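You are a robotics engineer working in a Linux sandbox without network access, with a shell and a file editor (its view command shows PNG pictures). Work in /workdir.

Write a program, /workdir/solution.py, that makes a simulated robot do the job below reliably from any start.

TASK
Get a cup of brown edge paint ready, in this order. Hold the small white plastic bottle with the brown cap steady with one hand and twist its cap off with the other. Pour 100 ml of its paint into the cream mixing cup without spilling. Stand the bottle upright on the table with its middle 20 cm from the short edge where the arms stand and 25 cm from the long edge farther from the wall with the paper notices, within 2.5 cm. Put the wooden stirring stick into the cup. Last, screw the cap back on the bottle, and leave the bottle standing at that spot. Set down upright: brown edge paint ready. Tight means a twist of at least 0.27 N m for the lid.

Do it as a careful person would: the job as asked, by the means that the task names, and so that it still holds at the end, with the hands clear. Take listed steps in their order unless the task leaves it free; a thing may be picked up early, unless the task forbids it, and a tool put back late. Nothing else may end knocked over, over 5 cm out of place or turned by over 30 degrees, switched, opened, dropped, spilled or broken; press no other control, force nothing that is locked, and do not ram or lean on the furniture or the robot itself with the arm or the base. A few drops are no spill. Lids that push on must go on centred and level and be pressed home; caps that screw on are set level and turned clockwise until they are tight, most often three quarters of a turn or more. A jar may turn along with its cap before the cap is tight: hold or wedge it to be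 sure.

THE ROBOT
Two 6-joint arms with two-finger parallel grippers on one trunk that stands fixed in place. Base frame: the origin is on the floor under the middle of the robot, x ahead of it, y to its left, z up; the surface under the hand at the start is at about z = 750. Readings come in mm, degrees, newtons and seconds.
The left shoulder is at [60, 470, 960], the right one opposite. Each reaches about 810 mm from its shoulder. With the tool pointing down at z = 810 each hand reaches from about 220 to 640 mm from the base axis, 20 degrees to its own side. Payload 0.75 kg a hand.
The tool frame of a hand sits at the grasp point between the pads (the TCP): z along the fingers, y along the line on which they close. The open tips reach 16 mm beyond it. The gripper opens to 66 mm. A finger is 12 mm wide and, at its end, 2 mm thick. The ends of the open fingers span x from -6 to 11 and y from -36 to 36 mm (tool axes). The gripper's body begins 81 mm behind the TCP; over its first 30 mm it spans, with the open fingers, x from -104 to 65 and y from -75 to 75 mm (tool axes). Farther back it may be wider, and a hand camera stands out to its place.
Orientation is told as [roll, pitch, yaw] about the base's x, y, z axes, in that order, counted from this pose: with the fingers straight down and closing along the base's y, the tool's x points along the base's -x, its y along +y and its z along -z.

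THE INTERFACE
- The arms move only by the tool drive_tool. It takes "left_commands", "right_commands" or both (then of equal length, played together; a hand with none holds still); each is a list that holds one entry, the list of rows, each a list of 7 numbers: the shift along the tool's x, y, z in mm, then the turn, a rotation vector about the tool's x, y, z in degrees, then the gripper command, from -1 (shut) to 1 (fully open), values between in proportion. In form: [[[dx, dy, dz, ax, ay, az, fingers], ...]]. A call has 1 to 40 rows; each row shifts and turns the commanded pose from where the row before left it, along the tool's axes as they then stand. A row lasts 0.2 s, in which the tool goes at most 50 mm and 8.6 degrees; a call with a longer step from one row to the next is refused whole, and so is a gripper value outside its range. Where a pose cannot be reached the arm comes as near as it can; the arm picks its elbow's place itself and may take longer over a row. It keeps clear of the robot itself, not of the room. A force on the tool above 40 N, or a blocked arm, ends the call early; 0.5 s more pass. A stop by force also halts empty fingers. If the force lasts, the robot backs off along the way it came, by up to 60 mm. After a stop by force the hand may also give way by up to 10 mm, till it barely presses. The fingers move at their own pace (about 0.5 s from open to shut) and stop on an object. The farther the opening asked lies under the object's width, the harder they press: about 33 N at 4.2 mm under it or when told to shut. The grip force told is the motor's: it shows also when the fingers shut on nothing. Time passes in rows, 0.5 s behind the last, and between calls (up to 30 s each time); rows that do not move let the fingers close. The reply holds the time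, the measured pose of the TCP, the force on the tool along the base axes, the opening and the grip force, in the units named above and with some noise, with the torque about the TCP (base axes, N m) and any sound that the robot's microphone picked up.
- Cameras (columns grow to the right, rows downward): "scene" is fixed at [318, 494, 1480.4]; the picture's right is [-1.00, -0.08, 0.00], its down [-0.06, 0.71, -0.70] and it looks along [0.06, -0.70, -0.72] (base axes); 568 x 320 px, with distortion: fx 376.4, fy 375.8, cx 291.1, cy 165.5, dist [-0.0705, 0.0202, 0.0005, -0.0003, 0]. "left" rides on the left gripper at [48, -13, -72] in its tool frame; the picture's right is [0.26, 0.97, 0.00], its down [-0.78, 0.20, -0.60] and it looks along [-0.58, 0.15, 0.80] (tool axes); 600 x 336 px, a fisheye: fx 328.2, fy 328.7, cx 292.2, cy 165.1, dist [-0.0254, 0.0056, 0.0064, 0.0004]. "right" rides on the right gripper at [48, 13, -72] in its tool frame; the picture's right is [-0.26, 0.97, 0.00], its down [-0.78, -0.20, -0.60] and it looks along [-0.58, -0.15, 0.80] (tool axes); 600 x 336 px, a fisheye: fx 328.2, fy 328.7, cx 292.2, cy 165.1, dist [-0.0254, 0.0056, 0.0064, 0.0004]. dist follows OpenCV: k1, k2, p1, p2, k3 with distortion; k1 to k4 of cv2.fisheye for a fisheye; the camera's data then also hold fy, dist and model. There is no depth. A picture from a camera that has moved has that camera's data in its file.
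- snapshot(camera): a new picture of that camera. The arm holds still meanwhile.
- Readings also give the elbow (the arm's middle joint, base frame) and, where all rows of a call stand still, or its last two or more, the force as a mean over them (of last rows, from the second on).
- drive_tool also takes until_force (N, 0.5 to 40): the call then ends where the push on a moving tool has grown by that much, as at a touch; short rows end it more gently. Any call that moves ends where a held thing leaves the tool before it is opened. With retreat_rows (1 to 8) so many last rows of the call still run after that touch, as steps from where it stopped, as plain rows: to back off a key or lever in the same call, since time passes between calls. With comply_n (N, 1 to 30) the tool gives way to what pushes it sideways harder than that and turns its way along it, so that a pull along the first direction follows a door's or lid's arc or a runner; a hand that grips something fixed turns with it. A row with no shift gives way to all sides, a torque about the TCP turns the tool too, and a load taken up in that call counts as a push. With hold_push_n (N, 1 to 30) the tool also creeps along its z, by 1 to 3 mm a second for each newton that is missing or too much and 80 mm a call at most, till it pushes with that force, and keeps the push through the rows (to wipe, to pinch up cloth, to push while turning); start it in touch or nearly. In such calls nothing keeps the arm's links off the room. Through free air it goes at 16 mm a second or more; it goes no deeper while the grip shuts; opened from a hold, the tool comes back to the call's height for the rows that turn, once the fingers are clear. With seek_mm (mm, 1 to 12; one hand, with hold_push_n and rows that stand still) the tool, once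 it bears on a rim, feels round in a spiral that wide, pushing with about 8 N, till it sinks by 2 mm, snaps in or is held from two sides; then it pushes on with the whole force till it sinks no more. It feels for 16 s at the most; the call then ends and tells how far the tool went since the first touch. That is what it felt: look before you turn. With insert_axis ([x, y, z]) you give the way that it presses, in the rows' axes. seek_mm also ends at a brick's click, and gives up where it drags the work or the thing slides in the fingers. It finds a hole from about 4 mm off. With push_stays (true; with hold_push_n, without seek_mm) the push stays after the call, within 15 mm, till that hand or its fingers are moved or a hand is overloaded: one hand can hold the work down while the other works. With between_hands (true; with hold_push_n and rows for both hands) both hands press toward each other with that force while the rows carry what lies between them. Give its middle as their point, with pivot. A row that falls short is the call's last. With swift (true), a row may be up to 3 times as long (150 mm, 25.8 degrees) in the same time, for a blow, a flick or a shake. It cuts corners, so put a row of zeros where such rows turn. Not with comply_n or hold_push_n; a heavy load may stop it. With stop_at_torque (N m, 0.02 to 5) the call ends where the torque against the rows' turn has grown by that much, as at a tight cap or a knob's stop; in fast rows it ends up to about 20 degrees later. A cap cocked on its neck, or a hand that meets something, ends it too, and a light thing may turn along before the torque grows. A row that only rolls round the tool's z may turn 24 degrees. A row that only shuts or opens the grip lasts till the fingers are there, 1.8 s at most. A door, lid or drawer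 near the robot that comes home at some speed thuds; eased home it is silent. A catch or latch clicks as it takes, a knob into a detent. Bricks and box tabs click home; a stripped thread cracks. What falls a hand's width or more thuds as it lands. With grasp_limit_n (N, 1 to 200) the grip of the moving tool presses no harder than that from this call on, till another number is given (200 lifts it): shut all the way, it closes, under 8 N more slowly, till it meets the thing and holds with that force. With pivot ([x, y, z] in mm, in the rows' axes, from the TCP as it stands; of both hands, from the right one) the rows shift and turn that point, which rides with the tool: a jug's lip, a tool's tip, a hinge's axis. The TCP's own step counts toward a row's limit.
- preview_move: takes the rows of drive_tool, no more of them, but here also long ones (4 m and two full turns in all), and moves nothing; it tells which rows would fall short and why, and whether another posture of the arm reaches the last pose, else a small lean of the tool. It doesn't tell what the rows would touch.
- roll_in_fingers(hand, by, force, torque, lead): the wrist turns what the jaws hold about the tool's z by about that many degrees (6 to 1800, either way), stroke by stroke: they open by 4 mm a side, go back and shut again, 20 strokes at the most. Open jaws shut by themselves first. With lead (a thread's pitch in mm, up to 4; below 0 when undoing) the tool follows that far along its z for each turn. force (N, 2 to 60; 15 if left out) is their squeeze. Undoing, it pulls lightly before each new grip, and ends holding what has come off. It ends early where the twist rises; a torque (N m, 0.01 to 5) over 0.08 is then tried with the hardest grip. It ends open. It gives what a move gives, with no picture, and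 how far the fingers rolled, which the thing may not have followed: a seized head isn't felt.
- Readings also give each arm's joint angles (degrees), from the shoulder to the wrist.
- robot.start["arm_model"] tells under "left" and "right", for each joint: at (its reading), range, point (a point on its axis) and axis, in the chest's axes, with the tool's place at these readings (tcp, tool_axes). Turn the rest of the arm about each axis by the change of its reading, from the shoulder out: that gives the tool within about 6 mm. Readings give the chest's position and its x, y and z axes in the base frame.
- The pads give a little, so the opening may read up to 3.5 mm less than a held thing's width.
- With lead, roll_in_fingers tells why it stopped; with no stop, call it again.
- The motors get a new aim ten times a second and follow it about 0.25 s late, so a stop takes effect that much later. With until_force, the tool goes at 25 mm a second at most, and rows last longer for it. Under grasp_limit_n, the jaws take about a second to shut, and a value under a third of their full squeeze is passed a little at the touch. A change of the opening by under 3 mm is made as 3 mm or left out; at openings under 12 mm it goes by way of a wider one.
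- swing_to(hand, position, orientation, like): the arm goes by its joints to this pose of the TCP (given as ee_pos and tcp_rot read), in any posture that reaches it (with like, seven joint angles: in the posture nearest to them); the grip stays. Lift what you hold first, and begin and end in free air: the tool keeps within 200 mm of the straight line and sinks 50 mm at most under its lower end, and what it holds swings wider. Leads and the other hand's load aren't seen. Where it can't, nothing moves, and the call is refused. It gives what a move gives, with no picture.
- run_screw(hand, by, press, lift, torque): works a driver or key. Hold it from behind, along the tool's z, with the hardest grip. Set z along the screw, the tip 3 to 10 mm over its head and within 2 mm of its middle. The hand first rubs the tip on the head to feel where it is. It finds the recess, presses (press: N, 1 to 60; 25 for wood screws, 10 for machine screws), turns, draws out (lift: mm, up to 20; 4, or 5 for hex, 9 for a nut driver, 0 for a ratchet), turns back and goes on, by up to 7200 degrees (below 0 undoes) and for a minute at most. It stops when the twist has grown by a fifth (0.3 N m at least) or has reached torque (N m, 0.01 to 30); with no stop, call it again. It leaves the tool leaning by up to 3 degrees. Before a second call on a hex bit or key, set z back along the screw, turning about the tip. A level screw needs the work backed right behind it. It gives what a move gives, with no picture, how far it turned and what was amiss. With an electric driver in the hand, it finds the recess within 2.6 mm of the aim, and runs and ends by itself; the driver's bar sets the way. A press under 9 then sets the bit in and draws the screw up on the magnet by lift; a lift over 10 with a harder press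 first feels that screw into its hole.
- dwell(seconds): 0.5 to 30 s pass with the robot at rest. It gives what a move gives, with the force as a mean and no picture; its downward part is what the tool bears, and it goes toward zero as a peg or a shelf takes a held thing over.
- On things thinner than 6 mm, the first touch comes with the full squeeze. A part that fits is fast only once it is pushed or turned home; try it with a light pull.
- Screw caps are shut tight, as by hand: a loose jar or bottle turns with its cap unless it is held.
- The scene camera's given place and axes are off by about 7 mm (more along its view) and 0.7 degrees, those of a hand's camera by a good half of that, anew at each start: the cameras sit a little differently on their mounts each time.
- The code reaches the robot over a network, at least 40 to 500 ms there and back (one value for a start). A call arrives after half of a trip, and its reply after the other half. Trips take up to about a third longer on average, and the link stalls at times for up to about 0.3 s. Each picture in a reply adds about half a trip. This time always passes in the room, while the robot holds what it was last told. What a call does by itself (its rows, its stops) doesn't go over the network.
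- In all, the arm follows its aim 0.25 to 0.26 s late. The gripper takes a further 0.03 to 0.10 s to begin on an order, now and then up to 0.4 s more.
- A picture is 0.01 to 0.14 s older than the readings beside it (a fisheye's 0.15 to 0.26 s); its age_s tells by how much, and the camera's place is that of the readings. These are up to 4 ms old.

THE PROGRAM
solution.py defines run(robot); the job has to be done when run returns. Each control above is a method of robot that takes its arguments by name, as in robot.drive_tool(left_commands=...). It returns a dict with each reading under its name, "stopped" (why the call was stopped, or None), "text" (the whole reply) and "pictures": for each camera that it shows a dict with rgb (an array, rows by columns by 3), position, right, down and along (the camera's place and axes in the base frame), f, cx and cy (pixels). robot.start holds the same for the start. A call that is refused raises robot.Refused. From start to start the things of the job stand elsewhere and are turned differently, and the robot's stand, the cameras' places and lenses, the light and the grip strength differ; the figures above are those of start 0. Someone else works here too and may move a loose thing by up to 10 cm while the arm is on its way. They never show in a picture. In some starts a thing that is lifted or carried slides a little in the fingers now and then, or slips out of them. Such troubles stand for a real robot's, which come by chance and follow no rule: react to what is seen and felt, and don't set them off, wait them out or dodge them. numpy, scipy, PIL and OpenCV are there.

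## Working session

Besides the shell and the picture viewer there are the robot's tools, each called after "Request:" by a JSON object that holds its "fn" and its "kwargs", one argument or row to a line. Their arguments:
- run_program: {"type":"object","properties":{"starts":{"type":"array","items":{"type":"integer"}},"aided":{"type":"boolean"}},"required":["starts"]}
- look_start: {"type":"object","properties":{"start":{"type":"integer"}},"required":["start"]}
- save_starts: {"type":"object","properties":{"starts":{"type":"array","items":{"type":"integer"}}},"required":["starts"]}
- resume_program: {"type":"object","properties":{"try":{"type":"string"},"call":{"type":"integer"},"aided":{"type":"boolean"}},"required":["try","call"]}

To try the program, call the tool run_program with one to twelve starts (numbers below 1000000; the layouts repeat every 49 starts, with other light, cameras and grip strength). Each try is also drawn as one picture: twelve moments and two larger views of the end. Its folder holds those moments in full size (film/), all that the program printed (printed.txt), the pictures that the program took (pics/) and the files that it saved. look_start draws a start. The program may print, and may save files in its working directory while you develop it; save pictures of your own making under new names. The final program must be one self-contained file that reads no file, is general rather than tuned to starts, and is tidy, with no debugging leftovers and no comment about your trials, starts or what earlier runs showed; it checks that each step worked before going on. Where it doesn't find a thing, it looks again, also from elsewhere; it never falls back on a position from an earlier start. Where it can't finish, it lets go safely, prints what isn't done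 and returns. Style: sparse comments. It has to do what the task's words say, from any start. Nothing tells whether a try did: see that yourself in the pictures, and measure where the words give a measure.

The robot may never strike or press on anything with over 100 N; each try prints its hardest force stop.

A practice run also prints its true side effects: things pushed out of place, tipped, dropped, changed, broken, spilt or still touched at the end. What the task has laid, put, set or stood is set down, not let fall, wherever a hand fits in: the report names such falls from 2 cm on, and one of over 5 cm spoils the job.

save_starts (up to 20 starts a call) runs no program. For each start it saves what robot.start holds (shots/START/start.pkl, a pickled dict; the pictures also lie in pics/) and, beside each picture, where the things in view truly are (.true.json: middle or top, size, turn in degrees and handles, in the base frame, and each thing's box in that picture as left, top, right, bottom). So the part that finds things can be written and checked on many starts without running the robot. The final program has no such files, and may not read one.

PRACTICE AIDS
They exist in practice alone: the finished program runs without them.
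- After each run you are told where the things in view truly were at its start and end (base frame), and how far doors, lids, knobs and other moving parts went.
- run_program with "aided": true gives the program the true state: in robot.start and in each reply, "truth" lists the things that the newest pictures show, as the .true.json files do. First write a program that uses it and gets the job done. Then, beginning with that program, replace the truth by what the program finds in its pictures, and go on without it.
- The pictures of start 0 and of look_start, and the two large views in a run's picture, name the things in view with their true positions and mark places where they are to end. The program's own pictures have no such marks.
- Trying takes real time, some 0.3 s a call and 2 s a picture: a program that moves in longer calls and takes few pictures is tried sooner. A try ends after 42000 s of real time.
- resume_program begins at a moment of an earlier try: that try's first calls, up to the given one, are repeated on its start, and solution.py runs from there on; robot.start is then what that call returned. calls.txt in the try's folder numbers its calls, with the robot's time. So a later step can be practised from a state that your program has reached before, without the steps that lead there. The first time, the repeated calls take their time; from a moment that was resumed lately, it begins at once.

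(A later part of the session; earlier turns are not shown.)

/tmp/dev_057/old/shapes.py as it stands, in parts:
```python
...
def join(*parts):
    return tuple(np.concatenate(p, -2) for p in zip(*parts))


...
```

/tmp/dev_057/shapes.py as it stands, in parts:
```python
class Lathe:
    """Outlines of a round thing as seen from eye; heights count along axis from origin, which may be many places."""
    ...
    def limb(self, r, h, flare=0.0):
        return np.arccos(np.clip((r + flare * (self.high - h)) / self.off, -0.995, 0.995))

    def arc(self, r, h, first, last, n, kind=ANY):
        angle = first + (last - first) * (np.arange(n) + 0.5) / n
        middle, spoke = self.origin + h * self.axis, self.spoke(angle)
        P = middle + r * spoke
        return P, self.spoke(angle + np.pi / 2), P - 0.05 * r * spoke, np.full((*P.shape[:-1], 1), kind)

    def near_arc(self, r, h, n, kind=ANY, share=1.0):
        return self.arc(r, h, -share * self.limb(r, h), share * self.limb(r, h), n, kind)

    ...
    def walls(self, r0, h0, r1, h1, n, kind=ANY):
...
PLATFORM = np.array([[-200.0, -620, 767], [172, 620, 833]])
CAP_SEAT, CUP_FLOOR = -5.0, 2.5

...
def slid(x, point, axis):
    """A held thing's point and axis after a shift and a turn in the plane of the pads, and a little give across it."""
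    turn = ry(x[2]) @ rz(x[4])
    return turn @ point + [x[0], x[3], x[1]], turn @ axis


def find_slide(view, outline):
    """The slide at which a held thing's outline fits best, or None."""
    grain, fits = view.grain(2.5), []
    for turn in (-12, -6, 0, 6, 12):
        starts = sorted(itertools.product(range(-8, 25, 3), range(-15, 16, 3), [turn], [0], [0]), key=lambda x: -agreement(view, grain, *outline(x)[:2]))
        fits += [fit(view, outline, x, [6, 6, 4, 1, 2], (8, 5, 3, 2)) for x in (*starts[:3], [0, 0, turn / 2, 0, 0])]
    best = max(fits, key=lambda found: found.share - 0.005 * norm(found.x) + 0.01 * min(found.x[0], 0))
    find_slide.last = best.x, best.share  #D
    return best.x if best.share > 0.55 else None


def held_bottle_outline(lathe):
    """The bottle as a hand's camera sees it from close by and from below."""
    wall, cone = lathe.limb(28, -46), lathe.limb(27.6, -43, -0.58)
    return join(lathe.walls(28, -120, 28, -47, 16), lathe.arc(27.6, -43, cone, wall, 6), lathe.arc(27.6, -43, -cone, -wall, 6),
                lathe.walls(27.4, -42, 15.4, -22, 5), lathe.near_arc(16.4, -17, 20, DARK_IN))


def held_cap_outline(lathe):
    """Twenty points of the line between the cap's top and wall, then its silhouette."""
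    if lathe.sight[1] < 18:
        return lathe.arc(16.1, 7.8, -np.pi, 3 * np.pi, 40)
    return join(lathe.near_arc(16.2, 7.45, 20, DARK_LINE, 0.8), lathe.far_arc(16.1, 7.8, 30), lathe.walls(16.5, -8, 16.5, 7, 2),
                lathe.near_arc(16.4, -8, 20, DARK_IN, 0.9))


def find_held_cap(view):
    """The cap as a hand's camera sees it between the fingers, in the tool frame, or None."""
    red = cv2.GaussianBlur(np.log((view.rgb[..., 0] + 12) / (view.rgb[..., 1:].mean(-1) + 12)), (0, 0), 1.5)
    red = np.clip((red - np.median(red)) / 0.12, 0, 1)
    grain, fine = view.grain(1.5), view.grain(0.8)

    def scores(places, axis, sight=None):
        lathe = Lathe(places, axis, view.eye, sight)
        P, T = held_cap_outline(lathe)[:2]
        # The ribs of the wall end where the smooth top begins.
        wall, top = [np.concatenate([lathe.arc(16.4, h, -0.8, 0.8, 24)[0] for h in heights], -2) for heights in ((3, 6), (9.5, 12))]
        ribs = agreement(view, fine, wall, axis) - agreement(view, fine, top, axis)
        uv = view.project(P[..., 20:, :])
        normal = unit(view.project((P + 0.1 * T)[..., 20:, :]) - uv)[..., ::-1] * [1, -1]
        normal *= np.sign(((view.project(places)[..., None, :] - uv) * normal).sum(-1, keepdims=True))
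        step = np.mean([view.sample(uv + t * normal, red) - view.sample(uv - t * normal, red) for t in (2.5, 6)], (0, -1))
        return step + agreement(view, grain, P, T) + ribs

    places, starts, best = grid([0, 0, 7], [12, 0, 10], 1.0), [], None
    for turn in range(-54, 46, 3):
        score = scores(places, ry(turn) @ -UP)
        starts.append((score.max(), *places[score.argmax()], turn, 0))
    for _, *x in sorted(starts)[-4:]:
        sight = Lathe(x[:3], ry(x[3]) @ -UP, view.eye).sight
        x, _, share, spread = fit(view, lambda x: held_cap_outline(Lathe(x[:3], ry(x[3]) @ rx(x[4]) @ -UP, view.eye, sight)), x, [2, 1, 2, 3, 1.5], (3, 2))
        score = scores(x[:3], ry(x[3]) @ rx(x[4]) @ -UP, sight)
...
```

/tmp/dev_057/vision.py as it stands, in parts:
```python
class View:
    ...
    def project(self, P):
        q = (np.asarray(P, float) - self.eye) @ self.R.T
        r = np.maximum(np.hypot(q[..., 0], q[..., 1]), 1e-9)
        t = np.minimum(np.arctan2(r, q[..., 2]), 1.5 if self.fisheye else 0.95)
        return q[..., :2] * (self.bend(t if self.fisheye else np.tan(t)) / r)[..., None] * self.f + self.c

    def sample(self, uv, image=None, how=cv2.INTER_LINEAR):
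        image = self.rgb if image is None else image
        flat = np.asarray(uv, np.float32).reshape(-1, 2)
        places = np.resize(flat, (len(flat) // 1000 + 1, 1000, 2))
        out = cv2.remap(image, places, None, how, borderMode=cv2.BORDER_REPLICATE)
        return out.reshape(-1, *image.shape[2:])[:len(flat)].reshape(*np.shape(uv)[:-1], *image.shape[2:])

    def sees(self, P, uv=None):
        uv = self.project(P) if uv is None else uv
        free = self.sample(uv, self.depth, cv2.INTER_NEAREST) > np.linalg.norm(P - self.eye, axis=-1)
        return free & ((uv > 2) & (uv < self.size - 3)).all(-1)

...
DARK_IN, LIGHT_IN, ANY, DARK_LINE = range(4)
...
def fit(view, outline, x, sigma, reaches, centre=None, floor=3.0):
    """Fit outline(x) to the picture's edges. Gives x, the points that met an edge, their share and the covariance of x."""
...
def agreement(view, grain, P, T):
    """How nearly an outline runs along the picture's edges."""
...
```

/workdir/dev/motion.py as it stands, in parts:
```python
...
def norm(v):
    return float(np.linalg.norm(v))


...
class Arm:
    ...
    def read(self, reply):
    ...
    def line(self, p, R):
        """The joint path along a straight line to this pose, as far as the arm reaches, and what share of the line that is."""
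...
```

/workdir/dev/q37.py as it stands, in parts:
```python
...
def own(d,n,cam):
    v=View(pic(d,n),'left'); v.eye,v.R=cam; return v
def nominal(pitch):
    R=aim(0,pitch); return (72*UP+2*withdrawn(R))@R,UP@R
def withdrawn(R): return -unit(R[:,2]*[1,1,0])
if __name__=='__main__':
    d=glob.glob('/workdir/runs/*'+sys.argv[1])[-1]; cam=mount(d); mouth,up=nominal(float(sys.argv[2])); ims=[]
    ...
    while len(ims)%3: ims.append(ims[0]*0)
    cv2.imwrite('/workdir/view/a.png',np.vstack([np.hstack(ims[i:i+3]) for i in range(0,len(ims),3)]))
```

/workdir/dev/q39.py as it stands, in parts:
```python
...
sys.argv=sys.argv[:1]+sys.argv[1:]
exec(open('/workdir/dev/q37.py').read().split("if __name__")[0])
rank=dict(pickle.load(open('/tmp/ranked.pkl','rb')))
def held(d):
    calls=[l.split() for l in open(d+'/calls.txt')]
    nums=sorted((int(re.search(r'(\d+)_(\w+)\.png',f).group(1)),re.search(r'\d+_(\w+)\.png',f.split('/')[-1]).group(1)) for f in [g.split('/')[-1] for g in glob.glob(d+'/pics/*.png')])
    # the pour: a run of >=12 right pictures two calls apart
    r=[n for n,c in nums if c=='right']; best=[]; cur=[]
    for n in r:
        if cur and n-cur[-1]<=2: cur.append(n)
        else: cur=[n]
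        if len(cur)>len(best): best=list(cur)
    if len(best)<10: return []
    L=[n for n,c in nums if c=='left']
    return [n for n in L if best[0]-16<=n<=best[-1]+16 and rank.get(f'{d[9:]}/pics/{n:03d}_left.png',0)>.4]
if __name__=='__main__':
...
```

```bash
cd /workdir; ls runs/064_start44120/pics/*.png | xargs -n1 basename | sed 's/.png//; s/_left/L/; s/_right/R/; s/_scene/S/' | tr '\n' ' '; echo; ls runs/063_start39227/pics/*.png | xargs -n1 basename | sed 's/.png//; s/_left/L/; s/_right/R/; s/_scene/S/' | tr '\n' ' '; echo; tail -n 30 /tmp/h1.txt; tail -11 /tmp/h0.txt; sed -n 135,150p runs/064_start44120/calls.txt | tr '\n' ';'
```

```text
000L 000R 000S 001S 002S 008L 011L 013L 016L 018L 021L 023L 026L 030R 033R 035R 038R 041S 042S 046R 056R 067R 077R 092R 100L 101S 108L 115L 123R 131R 142R 151R 160R 161S 166R 168L 170L 172R 174L 176R 178L 180R 182R 184R 186R 188R 191R 193R 195R 197R 199R 201R 203R 205R 207R 209R 211R 214R 216R 218R 220R 222R 224R 226R 228R 230R 232R 234R 237R 239R 241R 243R 245R 247R 249R 252R 253R 254R 257L 259S 263L 277S 279L 296S 298L 315S 317L 330L 350L 366L 383L 395L 397S 
000L 000R 000S 001S 002S 008L 011L 013L 016L 021L 024L 031R 034R 037R 040R 042S 043S 050L 051S 060L 067L 080L 089R 097R 107R 110R 119R 128R 129S 134R 136L 138L 139R 142L 146R 148L 149R 152R 154R 156R 158R 160R 162R 165R 167R 169R 171R 173R 175R 177R 179R 182R 184R 186R 188R 190R 192R 194R 196R 198R 201R 203R 205R 207R 209R 211R 215R 216R 217R 219L 221S 223L 231L 235S 238L 245L 250S 253L 255L 268S 272S 285L 286R 289L 290S 293L 299L 308R 309R 315R 326R 345L 
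/workdir/runs/021_start13 x [Errno 2] No such file or directory: '/workdir/runs/021_start13/calls.txt'
/workdir/runs/021_start21 x [Errno 2] No such file or directory: '/workdir/runs/021_start21/calls.txt'
/workdir/runs/021_start46 x [Errno 2] No such file or directory: '/workdir/runs/021_start46/calls.txt'
030_start5019 209 [-4.1  1.  -1.9  0.1 -1.2] 0.6859756097560976
035_start19619 162 [-4.9  1.9 -4.7 -0.1  0.4] 0.6801736613603474
036_start19626 228 [ 1.6 -2.5 -2.9  0.4 -0.5] 0.7476635514018691
046_start24512 223 [-5.   1.5 -2.8 -0.   0.1] 0.7851239669421488
050_start29415 203 [-2.3  1.3 -3.   0.3 -0.3] 0.81267217630854
050_start29415 208 [-2.2  1.2 -3.3  0.3 -0.1] 0.8264462809917356
051_start34304 233 [ 0.   1.6 -2.5  0.6  0.1] 0.8344923504867873
051_start34313 202 [-3.8 -1.1  2.2  0.   0. ] 0.7390648567119156
051_start34313 207 [-3.9 -1.1  2.4  0.   0.1] 0.7541478129713424
051_start34338 259 [-3.1  0.7  1.6  0.2 -0.6] 0.7692307692307693
051_start34338 263 [-1.9 -0.2  2.5  0.3 -0. ] 0.6787330316742082
051_start34342 193 [ 2.7 -0.6  2.   0.2 -0.2] 0.8762169680111267
051_start34342 200 [1.5 0.2 1.4 0.7 0.5] 0.8484005563282337
052_start34324 292 [-2.5  1.3  2.7  0.4  0.4] 0.7621951219512195
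052_start34324 296 [-2.4  1.2  2.7  0.4  0.4] 0.7164634146341464
057_start39207 199 [-0.7 -2.8  1.1 -0.1  0.3] 0.6902654867256637
057_start39217 202 [-3.5  1.8  2.1  0.1 -0.2] 0.8458390177353343
057_start39217 207 [-2.5  1.7  1.5 -0.   0. ] 0.7776261937244202
061_start39223 204 [-0.7 -0.4 -2.8  0.2 -0.1] 0.792767732962448
061_start39223 209 [-1.2 -0.4 -2.6  0.2 -0.1] 0.764951321279555
063_start39235 183 [-2.6  0.2  2.4  0.1 -0.6] 0.859481582537517
063_start39235 188 [-2.5  0.3  2.   0.1 -0.1] 0.8185538881309686
063_start39243 212 [-3.8  2.3  2.1  0.2 -0.2] 0.8205841446453408
064_start44112 254 [-2.6  1.2 -2.9  0.3  0. ] 0.8124076809453471
064_start44120 178 [-0.2  0.5  3.1 -0.1 -0.2] 0.6528662420382166
064_start44124 184 [-7.1  2.9 -3.4 -0.  -0.5] 0.7632398753894081
050_start29410 198 [-0.7 -0.7  2.4  0.1  0.2] 0.8144796380090498
050_start29448 215 [-4.8  2.6  2.3  0.5 -0.3] 0.8085106382978723
051_start34319 241 [ 8.2 -0.5 -1.9  0.5  0.1] 0.6908462867012091
051_start34319 247 [ 8.6 -0.8 -1.5  0.1 -0. ] 0.6996587030716724
051_start34319 250 [ 8.7 -0.1 -2.8  0.7  0.7] 0.7251264755480608
051_start34333 190 [-1.2 -0.3 -2.9  0.5 -1. ] 0.7246376811594204
056_start34324 271 [-5.6  2.4 -3.1 -0.1  0.1] 0.7333333333333333
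056_start34324 275 [-6.4  2.4 -2.2 -0.1 -0.4] 0.6745362563237775
057_start39218 205 [-1.7  1.   2.3  0.1  0.3] 0.7380607814761216
064_start44109 227 [-1.2 -2.2  1.4  0.5  0.4] 0.8295625942684767
064_start44133 160 [-0.9 -0.4 -2.6  0.2  0.2] 0.7716535433070866
135 207.3 s drive_tool;136 207.4 s snapshot;137 207.7 s snapshot;138 217.0 s drive_tool;139 218.0 s drive_tool;140 218.9 s drive_tool;141 219.1 s snapshot;142 222.7 s drive_tool;143 222.8 s snapshot;144 225.9 s drive_tool;145 226.2 s snapshot;146 228.2 s drive_tool;147 228.3 s snapshot;148 230.4 s drive_tool;149 230.6 s snapshot;150 231.1 s snapshot;
```

```bash
cd /workdir; sed -i 's/n-cur\[-1\]<=2/n-cur[-1]<=4/; s/best\[0\]-16<=n<=best\[-1\]+16/best[0]-16<=n<=best[-1]+9/; /calls=\[l.split/d' dev/q39.py
(OMP_NUM_THREADS=1 python dev/q39.py 0 > /tmp/h0.txt 2>&1 &  OMP_NUM_THREADS=1 python dev/q39.py 1 > /tmp/h1.txt 2>&1; wait); wc -l /tmp/h?.txt; python - <<'EOF'
import pickle,numpy as np
np.set_printoptions(precision=1,suppress=True)
H=pickle.load(open('/tmp/held0.pkl','rb'))+pickle.load(open('/tmp/held1.pkl','rb'))
H.sort(key=lambda h:h[:2])
runs={}
for d,n,cam,x,s in H: runs.setdefault(d,[]).append((n,x,s))
print(len(runs),len(H))
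for d,l in runs.items():
    X=np.array([x for _,x,_ in l]); S=np.array([s for *_,s in l])
    if np.linalg.norm(X-np.median(X,0),axis=1).max()>4 or S.min()<.57 or np.linalg.norm(X,axis=1).max()>11:
        print(d[14:],*[f'{n}:{x[:3]}{s:.2f}' for n,x,s in l])
EOF
```

```text
  312 /tmp/h0.txt
  303 /tmp/h1.txt
  615 total
147 613
010_start0 54:[12.1  2.6 -1.2]0.69 60:[11.7  2.8 -1.5]0.80 69:[12.3  2.2 -1.1]0.72
030_start1041 135:[ 2.2 -0.8  1.7]0.51
030_start9056 123:[ 1.4 -1.6 -1. ]0.77 198:[11.9 -0.6 -1.9]0.70
032_start4915 133:[-6.6  1.1 -3.6]0.79 209:[ 6.2  3.1 -8.8]0.69
032_start4925 131:[ 11.9  12.4 -10.4]0.61
034_start9811 128:[-4.8  0.3 -1.7]0.76 134:[-5.2  1.3 -4.3]0.77 196:[-4.4  0.3 -2.4]0.76 201:[ 0.1  0.8 -5.1]0.69
035_start19602 118:[16.8  9.  -9.7]0.62 120:[19.8  7.5 -8.7]0.60 124:[19.8  7.8 -9.1]0.63 128:[18.3  8.  -9.3]0.63 217:[18.   7.6 -8.2]0.63 222:[20.1  6.6 -5.1]0.54
035_start19607 106:[-0.  -0.6 -2.1]0.73 108:[-1.2  0.5 -4.7]0.76 112:[-0.3 -0.4 -1.9]0.74 117:[ 1.7 -3.6 -8. ]0.71 188:[ 9.4 -0.9 -1.6]0.68 193:[ 1.6 -5.  -4.3]0.61
038_start19645 129:[-0.2  0.5  3.5]0.75 132:[-0.5  0.7  3.3]0.71 138:[-0.5  0.7  3.1]0.74 204:[ 0.5 -1.3 -1.9]0.66 208:[ 0.9 -1.3 -3.1]0.69
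046_start24532 127:[26.1 10.1 -5.4]0.67 135:[23.8 11.9 -8.7]0.71 204:[ 0.  -1.9 -0.7]0.50 208:[5.7 5.  2.2]0.56
049_start24548 130:[-0.4 -0.   2.1]0.82 132:[ 0.2 -1.1  1.2]0.80 137:[-0.7 -0.7  1.1]0.80 140:[ 0.7 -1.5  1.6]0.78 206:[ 0.5 -2.9  6.5]0.85 213:[ 0.7 -3.   6.7]0.81
050_start29406 165:[-3.9  3.2 -0. ]0.82 238:[-1.6  0.7  2.3]0.88 243:[-1.4  0.7  2.1]0.74
050_start29416 152:[16.7 13.7 -7.3]0.70 161:[16.3 15.1 -9.8]0.64 217:[26.4  5.6 -8.7]0.64 222:[ 22.3  11.1 -15.6]0.60
050_start29422 140:[0.2 1.1 1.2]0.81 149:[0.4 1.1 0.9]0.75 215:[-0.4  1.7  0.7]0.89 219:[ 2.  -2.  -1.3]0.79
051_start34319 239:[ 3.7 -0.6 -2.6]0.63 241:[ 8.2 -0.5 -1.9]0.69 247:[ 8.6 -0.8 -1.5]0.70 250:[ 8.7 -0.1 -2.8]0.73 335:[ 8.7 -0.9 -1.4]0.66 339:[14.7  0.5 -1. ]0.77
051_start34344 117:[ 7.4 -7.1 -0.9]0.72 214:[-0.9 -2.1  0.3]0.69 218:[ 7.8 -7.8  0.5]0.73
057_start39208 124:[-2.3  2.4  1.7]0.85 127:[-3.   3.   1.2]0.90 130:[-3.6  3.   1.5]0.90 135:[-3.2  2.8  1.2]0.87 205:[-0.2  1.9 -1.6]0.78 210:[ 1.   2.1 -2.8]0.71
057_start39224 171:[ 1.   2.4 -6.9]0.78 178:[ 1.4  2.2 -7.4]0.70 243:[ 0.7  2.7 -7.1]0.74 248:[  4.9   4.3 -10.9]0.77
063_start39237 123:[ 0.  -0.7 -2.5]0.80 125:[-0.4 -1.3 -2.8]0.71 131:[ 1.3 -1.8 -3.3]0.69 136:[ 1.2 -1.8 -3. ]0.69 204:[ 6.7  3.5 -9.2]0.58 208:[-0.5 -1.2 -3.8]0.60
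063_start39241 117:[-2.5  1.   1.2]0.76 119:[ 1.2 -1.3 -2.4]0.74 126:[-0.5 -0.5 -2.6]0.75 132:[ 1.3 -1.5 -2.3]0.76 200:[ 0.2 -1.  -2. ]0.81 204:[-0.4 -0.3 -2.8]0.79
064_start44120 168:[-0.2  0.6  3.1]0.75 170:[ 13.5   9.5 -14.7]0.65 174:[0.1 0.5 2.9]0.67 178:[-0.2  0.5  3.1]0.65 257:[0.2 0.4 3.2]0.77 263:[ 1.7 -1.5  2.6]0.62
```

```bash
cd /workdir; cat > dev/q40.py <<'EOF'
import sys,glob,pickle
exec(open('/workdir/dev/q37.py').read().split("if __name__")[0])
H=pickle.load(open('/tmp/held0.pkl','rb'))+pickle.load(open('/tmp/held1.pkl','rb'))
def show(items,cols=4,scale=.75):
    ims=[]
    for d,n,cam,x in items:
        v=own(d,n,cam); mouth,up=nominal(11.5); im=v.rgb[...,::-1].astype(np.uint8).copy()
        for p in v.project(held_bottle_outline(Lathe(*slid(x,mouth,up),v.eye))[0]): cv2.circle(im,tuple(map(int,p)),2,(0,0,255),-1)
        cv2.putText(im,f'{d[14:]} {n} {x[:3]}',(4,18),0,.6,(255,0,0),2); ims.append(cv2.resize(im,None,fx=scale,fy=scale))
    while len(ims)%cols: ims.append(ims[0]*0)
    cv2.imwrite('/workdir/view/a.png',np.vstack([np.hstack(ims[i:i+cols]) for i in range(0,len(ims),cols)]))
if __name__=='__main__':
    show([h[:4] for a in sys.argv[1:] for h in H if h[0].endswith(a.split(':')[0]) and h[1]==int(a.split(':')[1])])
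EOF
python dev/q40.py 010_start0:54 030_start9056:123 030_start9056:198 032_start4915:133 032_start4915:209 032_start4925:131 035_start19602:118 035_start19607:117 035_start19607:188 046_start24532:127 046_start24532:204 050_start29416:152 050_start29416:222 051_start34319:239 051_start34319:339 051_start34344:117 051_start34344:214 057_start39224:248 063_start39237:204 063_start39237:208
```

```text
(no output)
```

View /workdir/view/a.png

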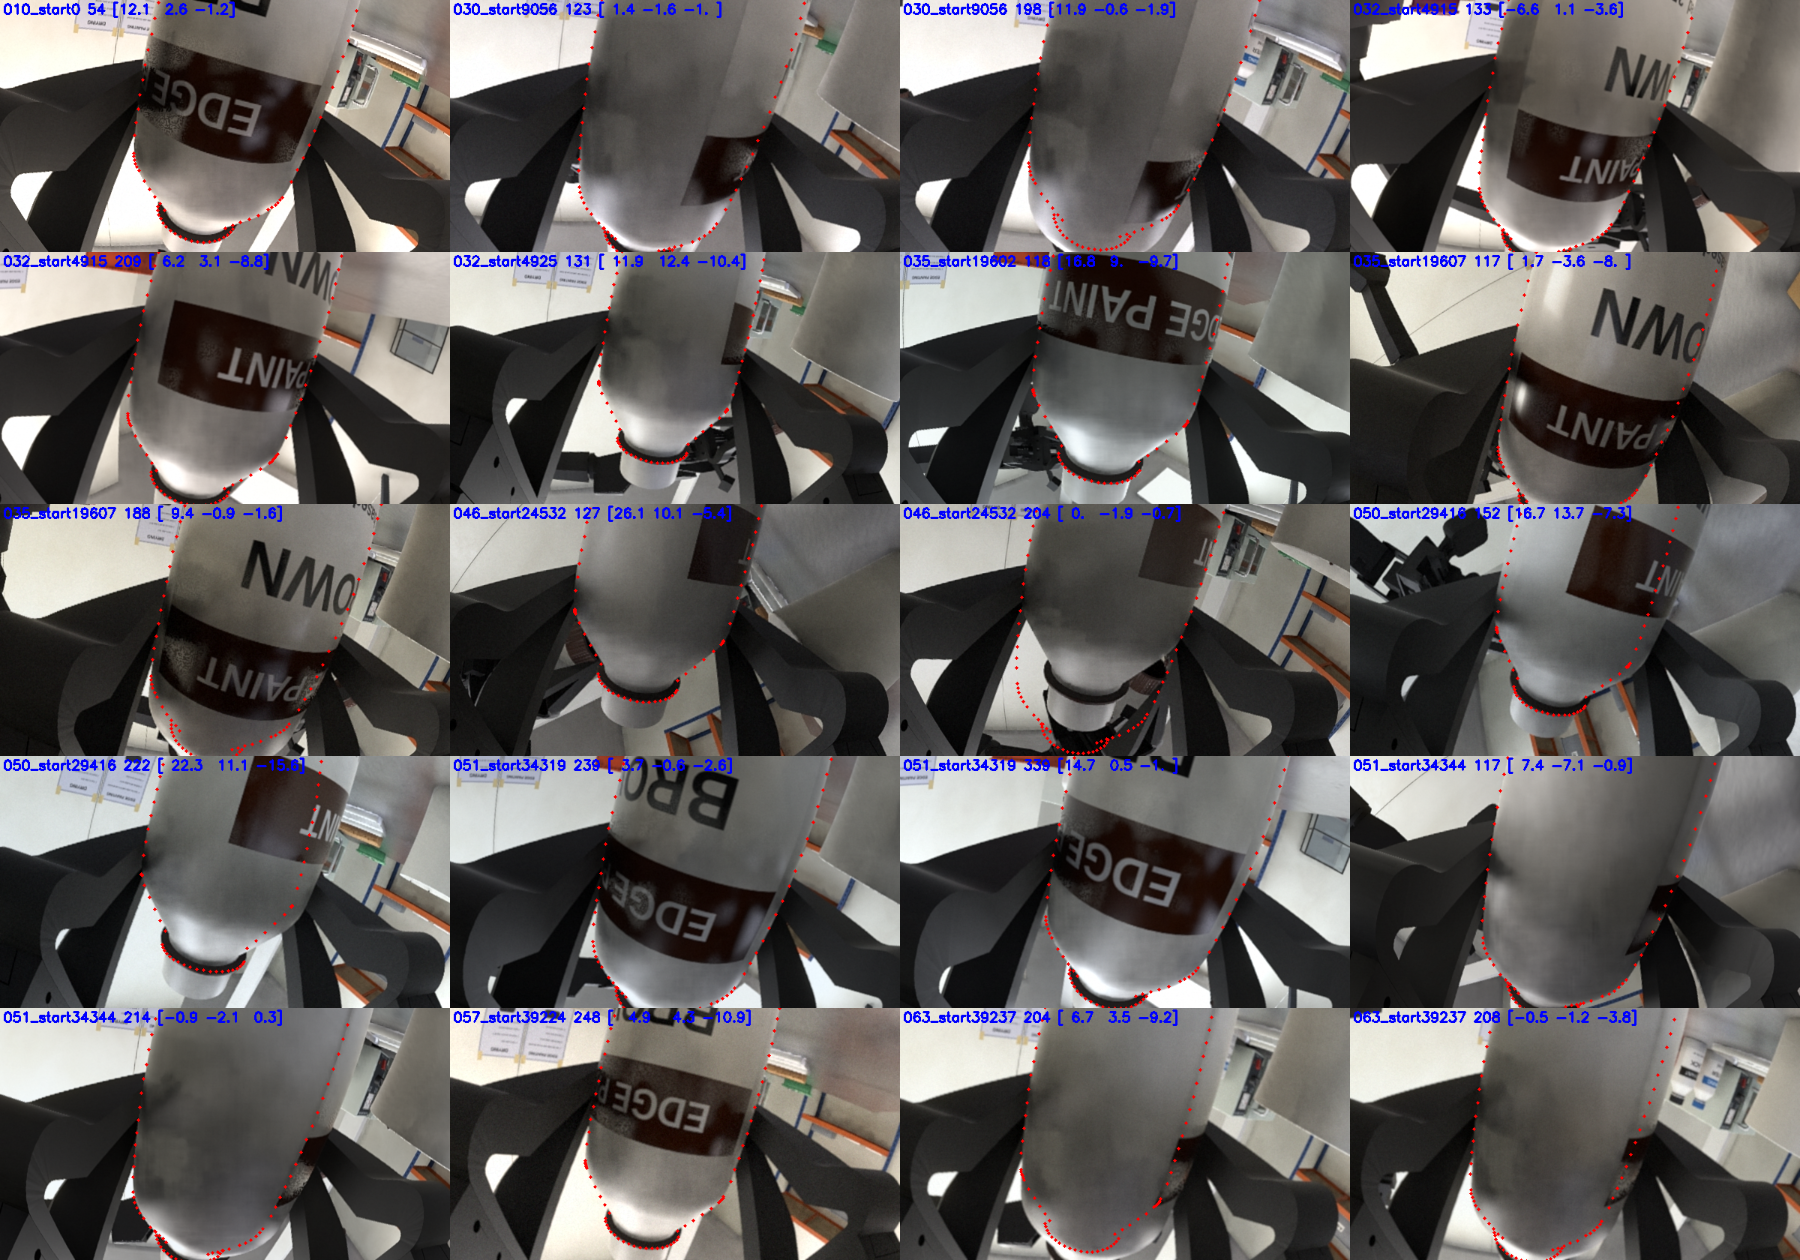

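```bash
cd /workdir; cat > dev/q41.py <<'EOF'
exec(open('/workdir/dev/q40.py').read().split("if __name__=='__main__':\n    show")[0])
def radius(h): return np.interp(h,[-148,-46,-42,-22,-19,-18.8,-16.4,-16.2,0],[28,28,27.4,15.4,14,16.4,16.4,14,14])
ims=[]
for d,n,cam,x,s in [h for h in H if h[4]>.82][::6][:24]:
    v=own(d,n,cam); mouth,up=nominal(11.5); L=Lathe(*slid(x,mouth,up),v.eye)
    hs=np.arange(-110,0,.5); P=np.array([L.arc(radius(h),h,-1.1,1.1,120)[0] for h in hs])
    im=(v.sample(v.project(P))*v.sees(P)[...,None])[::-1,::-1,::-1].astype(np.uint8).copy()
    for h in range(-100,0,10): cv2.line(im,(0,-2*h),(8,-2*h),(0,0,255)); cv2.putText(im,str(h),(10,-2*h+4),0,.3,(0,255,0))
    ims.append(cv2.resize(im,None,fx=1.8,fy=1.8))
while len(ims)%8: ims.append(ims[0]*0)
cv2.imwrite('/workdir/view/a.png',np.vstack([np.hstack(ims[i:i+8]) for i in range(0,len(ims),8)]))
EOF
python dev/q41.py
```

```text
(no output)
```

View /workdir/view/a.png

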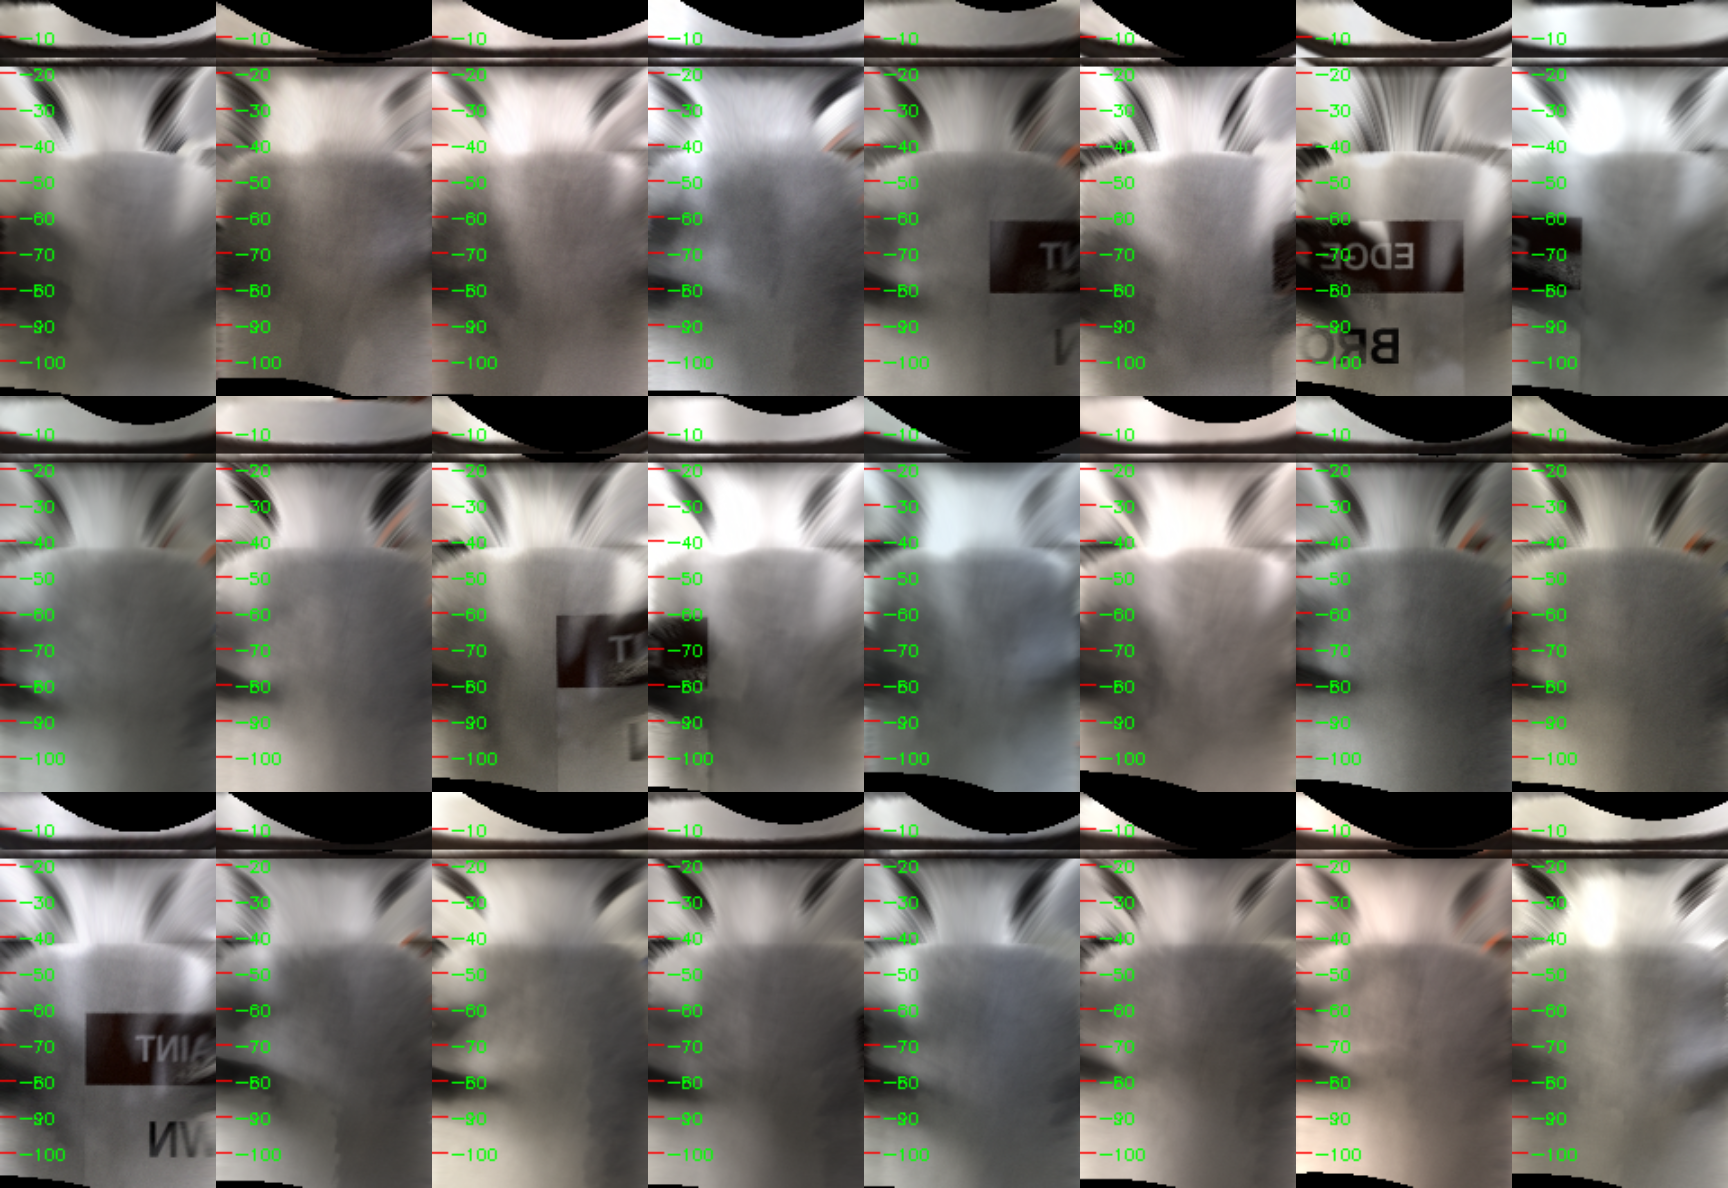

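```bash
cd /workdir; mkdir -p dev/bak064; cp dev/{motion,body,vision,shapes,plan,job,steps,finish,wrap}.py dev/bak064/; cat dev/ed.py; python - <<'EOF'
import sys; sys.path.insert(0,'dev')
from ed import *
s=open('dev/shapes.py').read()
a=s.index('def find_slide('); b=s.index('def held_cap_outline')
new='''def held_bottle_outline(lathe):
    """The edges of the dark band on the bottle's label, then the bottle as a hand's camera sees it from close by and from below."""
    wall, cone = lathe.limb(28, -46), lathe.limb(27.6, -43, -0.58)
    edges = [lathe.near_arc(28, h, BAND_POINTS // 2, DARK_IN, 0.8) for h in (-61, -81)]
    band = [(P, T, P + side * lathe.axis, kinds) for (P, T, _, kinds), side in zip(edges, (-1, 1))]
    return join(*band, lathe.walls(28, -120, 28, -47, 16), lathe.arc(27.6, -43, cone, wall, 6), lathe.arc(27.6, -43, -cone, -wall, 6),
                lathe.walls(27.4, -42, 15.4, -22, 5), lathe.near_arc(16.4, -17, 20, DARK_IN))


def shading(view, lathe):
    """How well light and dark suit a held bottle, whose neck has a dark ring and whose wall is light above the label."""
    def greys(r, heights, share):
        P = np.vstack([lathe.near_arc(r, h, 9, share=share)[0] for h in heights])
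        return np.where(view.sees(P), view.sample(view.project(P)).mean(-1), np.nan)

    body = greys(28, range(-110, -44, 8), 0.6)
    dark = 0.55 * np.percentile(np.nan_to_num(body), 70)
    ring = np.fmin(*greys(16.4, (-18.6, -17.6), 0.7).reshape(2, -1))
    return 0.1 * np.mean(ring < dark) - 0.3 * np.mean(ring > 1.3 * dark) - np.mean(greys(28, (-57, -52, -47), 0.6) < 0.8 * dark)


def find_slide(view, mouth, up):
    """The slide at which the held bottle suits its picture best, or None."""
    def lathe(x):
        return Lathe(*slid(x, mouth, up), view.eye)

    def outline(x):
        return held_bottle_outline(lathe(x))

    def merit(found):
        return found.share + shading(view, lathe(found.x))

    grain, fits = view.grain(2.5), []
    for turn in (-18, -12, -6, 0, 6, 12):
        starts = sorted(itertools.product(range(-8, 29, 3), range(-15, 16, 3), [turn], [0], [0]),
                        key=lambda x: -agreement(view, grain, *outline(x)[:2]) - shading(view, lathe(x)))
        fits += [fit(view, outline, x, [6, 6, 4, 1, 2], (8, 5, 3, 2)) for x in (*starts[:3], [0, 0, turn / 2, 0, 0])]
    best = max(fits, key=lambda found: merit(found) - 0.005 * norm(found.x) + 0.01 * min(found.x[0], 0))
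    find_slide.last = best.x, merit(best), best.share  #D
    return best.x if merit(best) > 0.5 else None


'''
s=s[:a]+new+s[b:]
s=s.replace("CAP_SEAT, CUP_FLOOR = -5.0, 2.5","CAP_SEAT, CUP_FLOOR, BAND_POINTS = -5.0, 2.5, 20")
open('dev/shapes.py','w').write(s)
EOF
cat > dev/q42.py <<'EOF'
import sys,glob,pickle,time
exec(open('/workdir/dev/q37.py').read().split("if __name__")[0])
H=pickle.load(open('/tmp/held0.pkl','rb'))+pickle.load(open('/tmp/held1.pkl','rb')); H.sort(key=lambda h:h[:2])
part=int(sys.argv[1]); out=[]; t=time.time()
for d,n,cam,x,s in H[part::2]:
    v=own(d,n,cam); find_slide(v,*nominal(11.5)); out.append((d,n,cam,*find_slide.last))
print((time.time()-t)/len(out))
pickle.dump(out,open(f'/tmp/new{part}.pkl','wb'))
EOF
cat > dev/q43.py <<'EOF'
import pickle,numpy as np
np.set_printoptions(precision=1,suppress=True)
H=pickle.load(open('/tmp/new0.pkl','rb'))+pickle.load(open('/tmp/new1.pkl','rb'))
H.sort(key=lambda h:h[:2])
runs={}
for d,n,cam,x,s,*_ in H: runs.setdefault(d,[]).append((n,x,s))
print(len(runs),len(H),np.percentile([h[4] for h in H],[0,1,5,25,50,75])*100)
dev=[]
for d,l in runs.items():
    X=np.array([x for _,x,_ in l]); S=np.array([s for *_,s in l]); dev+=list(np.linalg.norm(X-np.median(X,0),axis=1))
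    if np.linalg.norm(X-np.median(X,0),axis=1).max()>4 or S.min()<.5 or np.linalg.norm(X,axis=1).max()>11:
        print(d[14:],*[f'{n}:{x[:3]}{s:.2f}' for n,x,s in l])
print(np.percentile(dev,[50,75,90,95,99]))
EOF
(OMP_NUM_THREADS=1 python dev/q42.py 0 & OMP_NUM_THREADS=1 python dev/q42.py 1; wait); python dev/q43.py
```

```text
def sub(f,a,b,n=1):
    f=f if '/' in f else f'/workdir/dev/{f}.py'
    s=open(f).read(); assert a in s,(f,a); open(f,'w').write(s.replace(a,b) if n==0 else s.replace(a,b,n))
def cut(f,a,b,new=''):
    f=f'/workdir/dev/{f}.py'; s=open(f).read(); i=s.index(a); j=s.index(b,i) if b else len(s); open(f,'w').write(s[:i]+new+s[j:])
1.4881885215347888
1.5349202785119171
147 613 [45.3 52.8 62.7 72.8 78.6 84.5]
010_start0 54:[13.2  1.9 -0.7]0.81 60:[13.1  1.9 -0.9]0.80 69:[12.6  2.2 -1.4]0.81
030_start1041 135:[ 6.7  4.  -6.1]0.45
032_start4915 133:[-5.4  1.2 -4.4]0.70 209:[ 6.2  3.6 -9.9]0.76
032_start4925 131:[ 11.4  12.3 -10. ]0.62
034_start9811 128:[-3.2  0.2 -3.4]0.60 134:[-3.1  0.3 -3.3]0.61 196:[-4.3  0.4 -2.5]0.64 201:[ 0.9  0.7 -5.6]0.64
035_start19602 118:[20.8  7.2 -8.6]0.69 120:[20.9  7.  -8.3]0.73 124:[20.8  7.2 -8.6]0.69 128:[20.7  7.2 -8.9]0.65 217:[21.   7.  -8.3]0.70 222:[21.2  6.8 -7.9]0.66
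038_start19643 126:[-0.8 -2.   1.7]0.49 204:[ 0.7 -3.5  1.3]0.49 209:[ 0.  -3.6  1.4]0.49
038_start19645 129:[0.1 0.7 2.8]0.91 132:[0.1 0.6 2.7]0.77 138:[0.2 0.6 2.7]0.84 204:[ 1.8 -2.4  0.2]0.78 208:[ 2.3 -2.6  0.7]0.72
046_start24532 127:[26.1 10.1 -5.3]0.64 135:[30.2  6.4 -5.8]0.65 204:[29.8  6.7 -6. ]0.66 208:[30.5  6.3 -5.2]0.68
049_start24548 130:[-0.1  0.1  1.9]0.87 132:[ 0.1 -1.   1. ]0.87 137:[ 0. -1.  1.]0.88 140:[-0.1 -0.9  0.9]0.87 206:[ 1.  -3.   6.3]0.88 213:[ 0.5 -2.7  6.1]0.85
050_start29416 152:[27.9  4.9 -4.7]0.62 161:[28.5  3.8 -2.6]0.69 217:[29.7  1.8 -5.6]0.68 222:[30.4  1.3 -4.8]0.68
050_start29422 140:[0.4 1.1 1. ]0.80 149:[0.3 1.1 1. ]0.76 215:[-0.6  1.7  0.8]0.92 219:[ 2.  -2.1 -1.2]0.79
051_start34319 239:[ 4.  -0.5 -2.8]0.72 241:[ 8.6 -0.4 -2.5]0.80 247:[ 8.5 -0.4 -2.6]0.81 250:[ 8.6 -0.4 -2.5]0.77 335:[ 9.3 -0.8 -1.7]0.72 339:[15.   0.2 -0.7]0.85
051_start34344 117:[ 8.5 -7.9  0.2]0.57 214:[-0.3 -2.5 -0.5]0.58 218:[ 0.3 -2.7 -1.1]0.53
057_start39208 124:[-2.9  2.5  2. ]0.85 127:[-1.5  2.4  1.1]0.79 130:[-3.4  2.9  1.5]0.83 135:[-2.9  2.8  1.1]0.83 205:[-1.1  1.9 -1.2]0.75 210:[ 0.1  2.  -2.2]0.74
057_start39224 171:[ 0.8  2.8 -8.2]0.84 178:[ 1.1  2.6 -8. ]0.85 243:[ 1.5  2.6 -7.4]0.85 248:[  6.2   3.4 -10. ]0.80
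063_start39227 136:[1.9 0.9 2.5]0.86 138:[1.8 0.9 2.3]0.91 142:[ 2.1 -2.3 -1. ]0.86 148:[ 2.3 -2.4 -0.7]0.85 219:[ 3.  -2.9 -0.3]0.86 223:[ 2.  -2.1 -0.9]0.85
063_start39237 123:[-0.4 -0.8 -2.2]0.80 125:[-0.7 -0.5 -4.2]0.69 131:[ 0.6 -0.3 -5.9]0.67 136:[-0.5 -0.5 -4.5]0.73 204:[-0.2 -6.2 -1.8]0.62 208:[ 3.2 -6.4 -5.4]0.59
063_start39241 117:[-1.2  0.6  1. ]0.86 119:[ 0.7 -0.8 -2.7]0.87 126:[ 0.3 -0.6 -2.9]0.83 132:[ 0.3 -0.6 -2.9]0.83 200:[ 0.9 -0.9 -2.4]0.91 204:[ 0.4 -0.6 -2.7]0.81
[0.4 0.9 1.9 2.8 5.5]
```

```bash
cd /workdir; sed -i 's#/tmp/held0#/tmp/new0#; s#/tmp/held1#/tmp/new1#' dev/q40.py; python dev/q40.py 030_start1041:135 051_start34344:117 051_start34344:214 063_start39237:123 063_start39237:204 063_start39237:208 038_start19643:126 050_start29416:152 050_start29416:222 046_start24532:127 046_start24532:204 064_start44120:170 030_start9056:198 035_start19607:188 034_start9811:196 034_start9811:201
```

```text
(no output)
```

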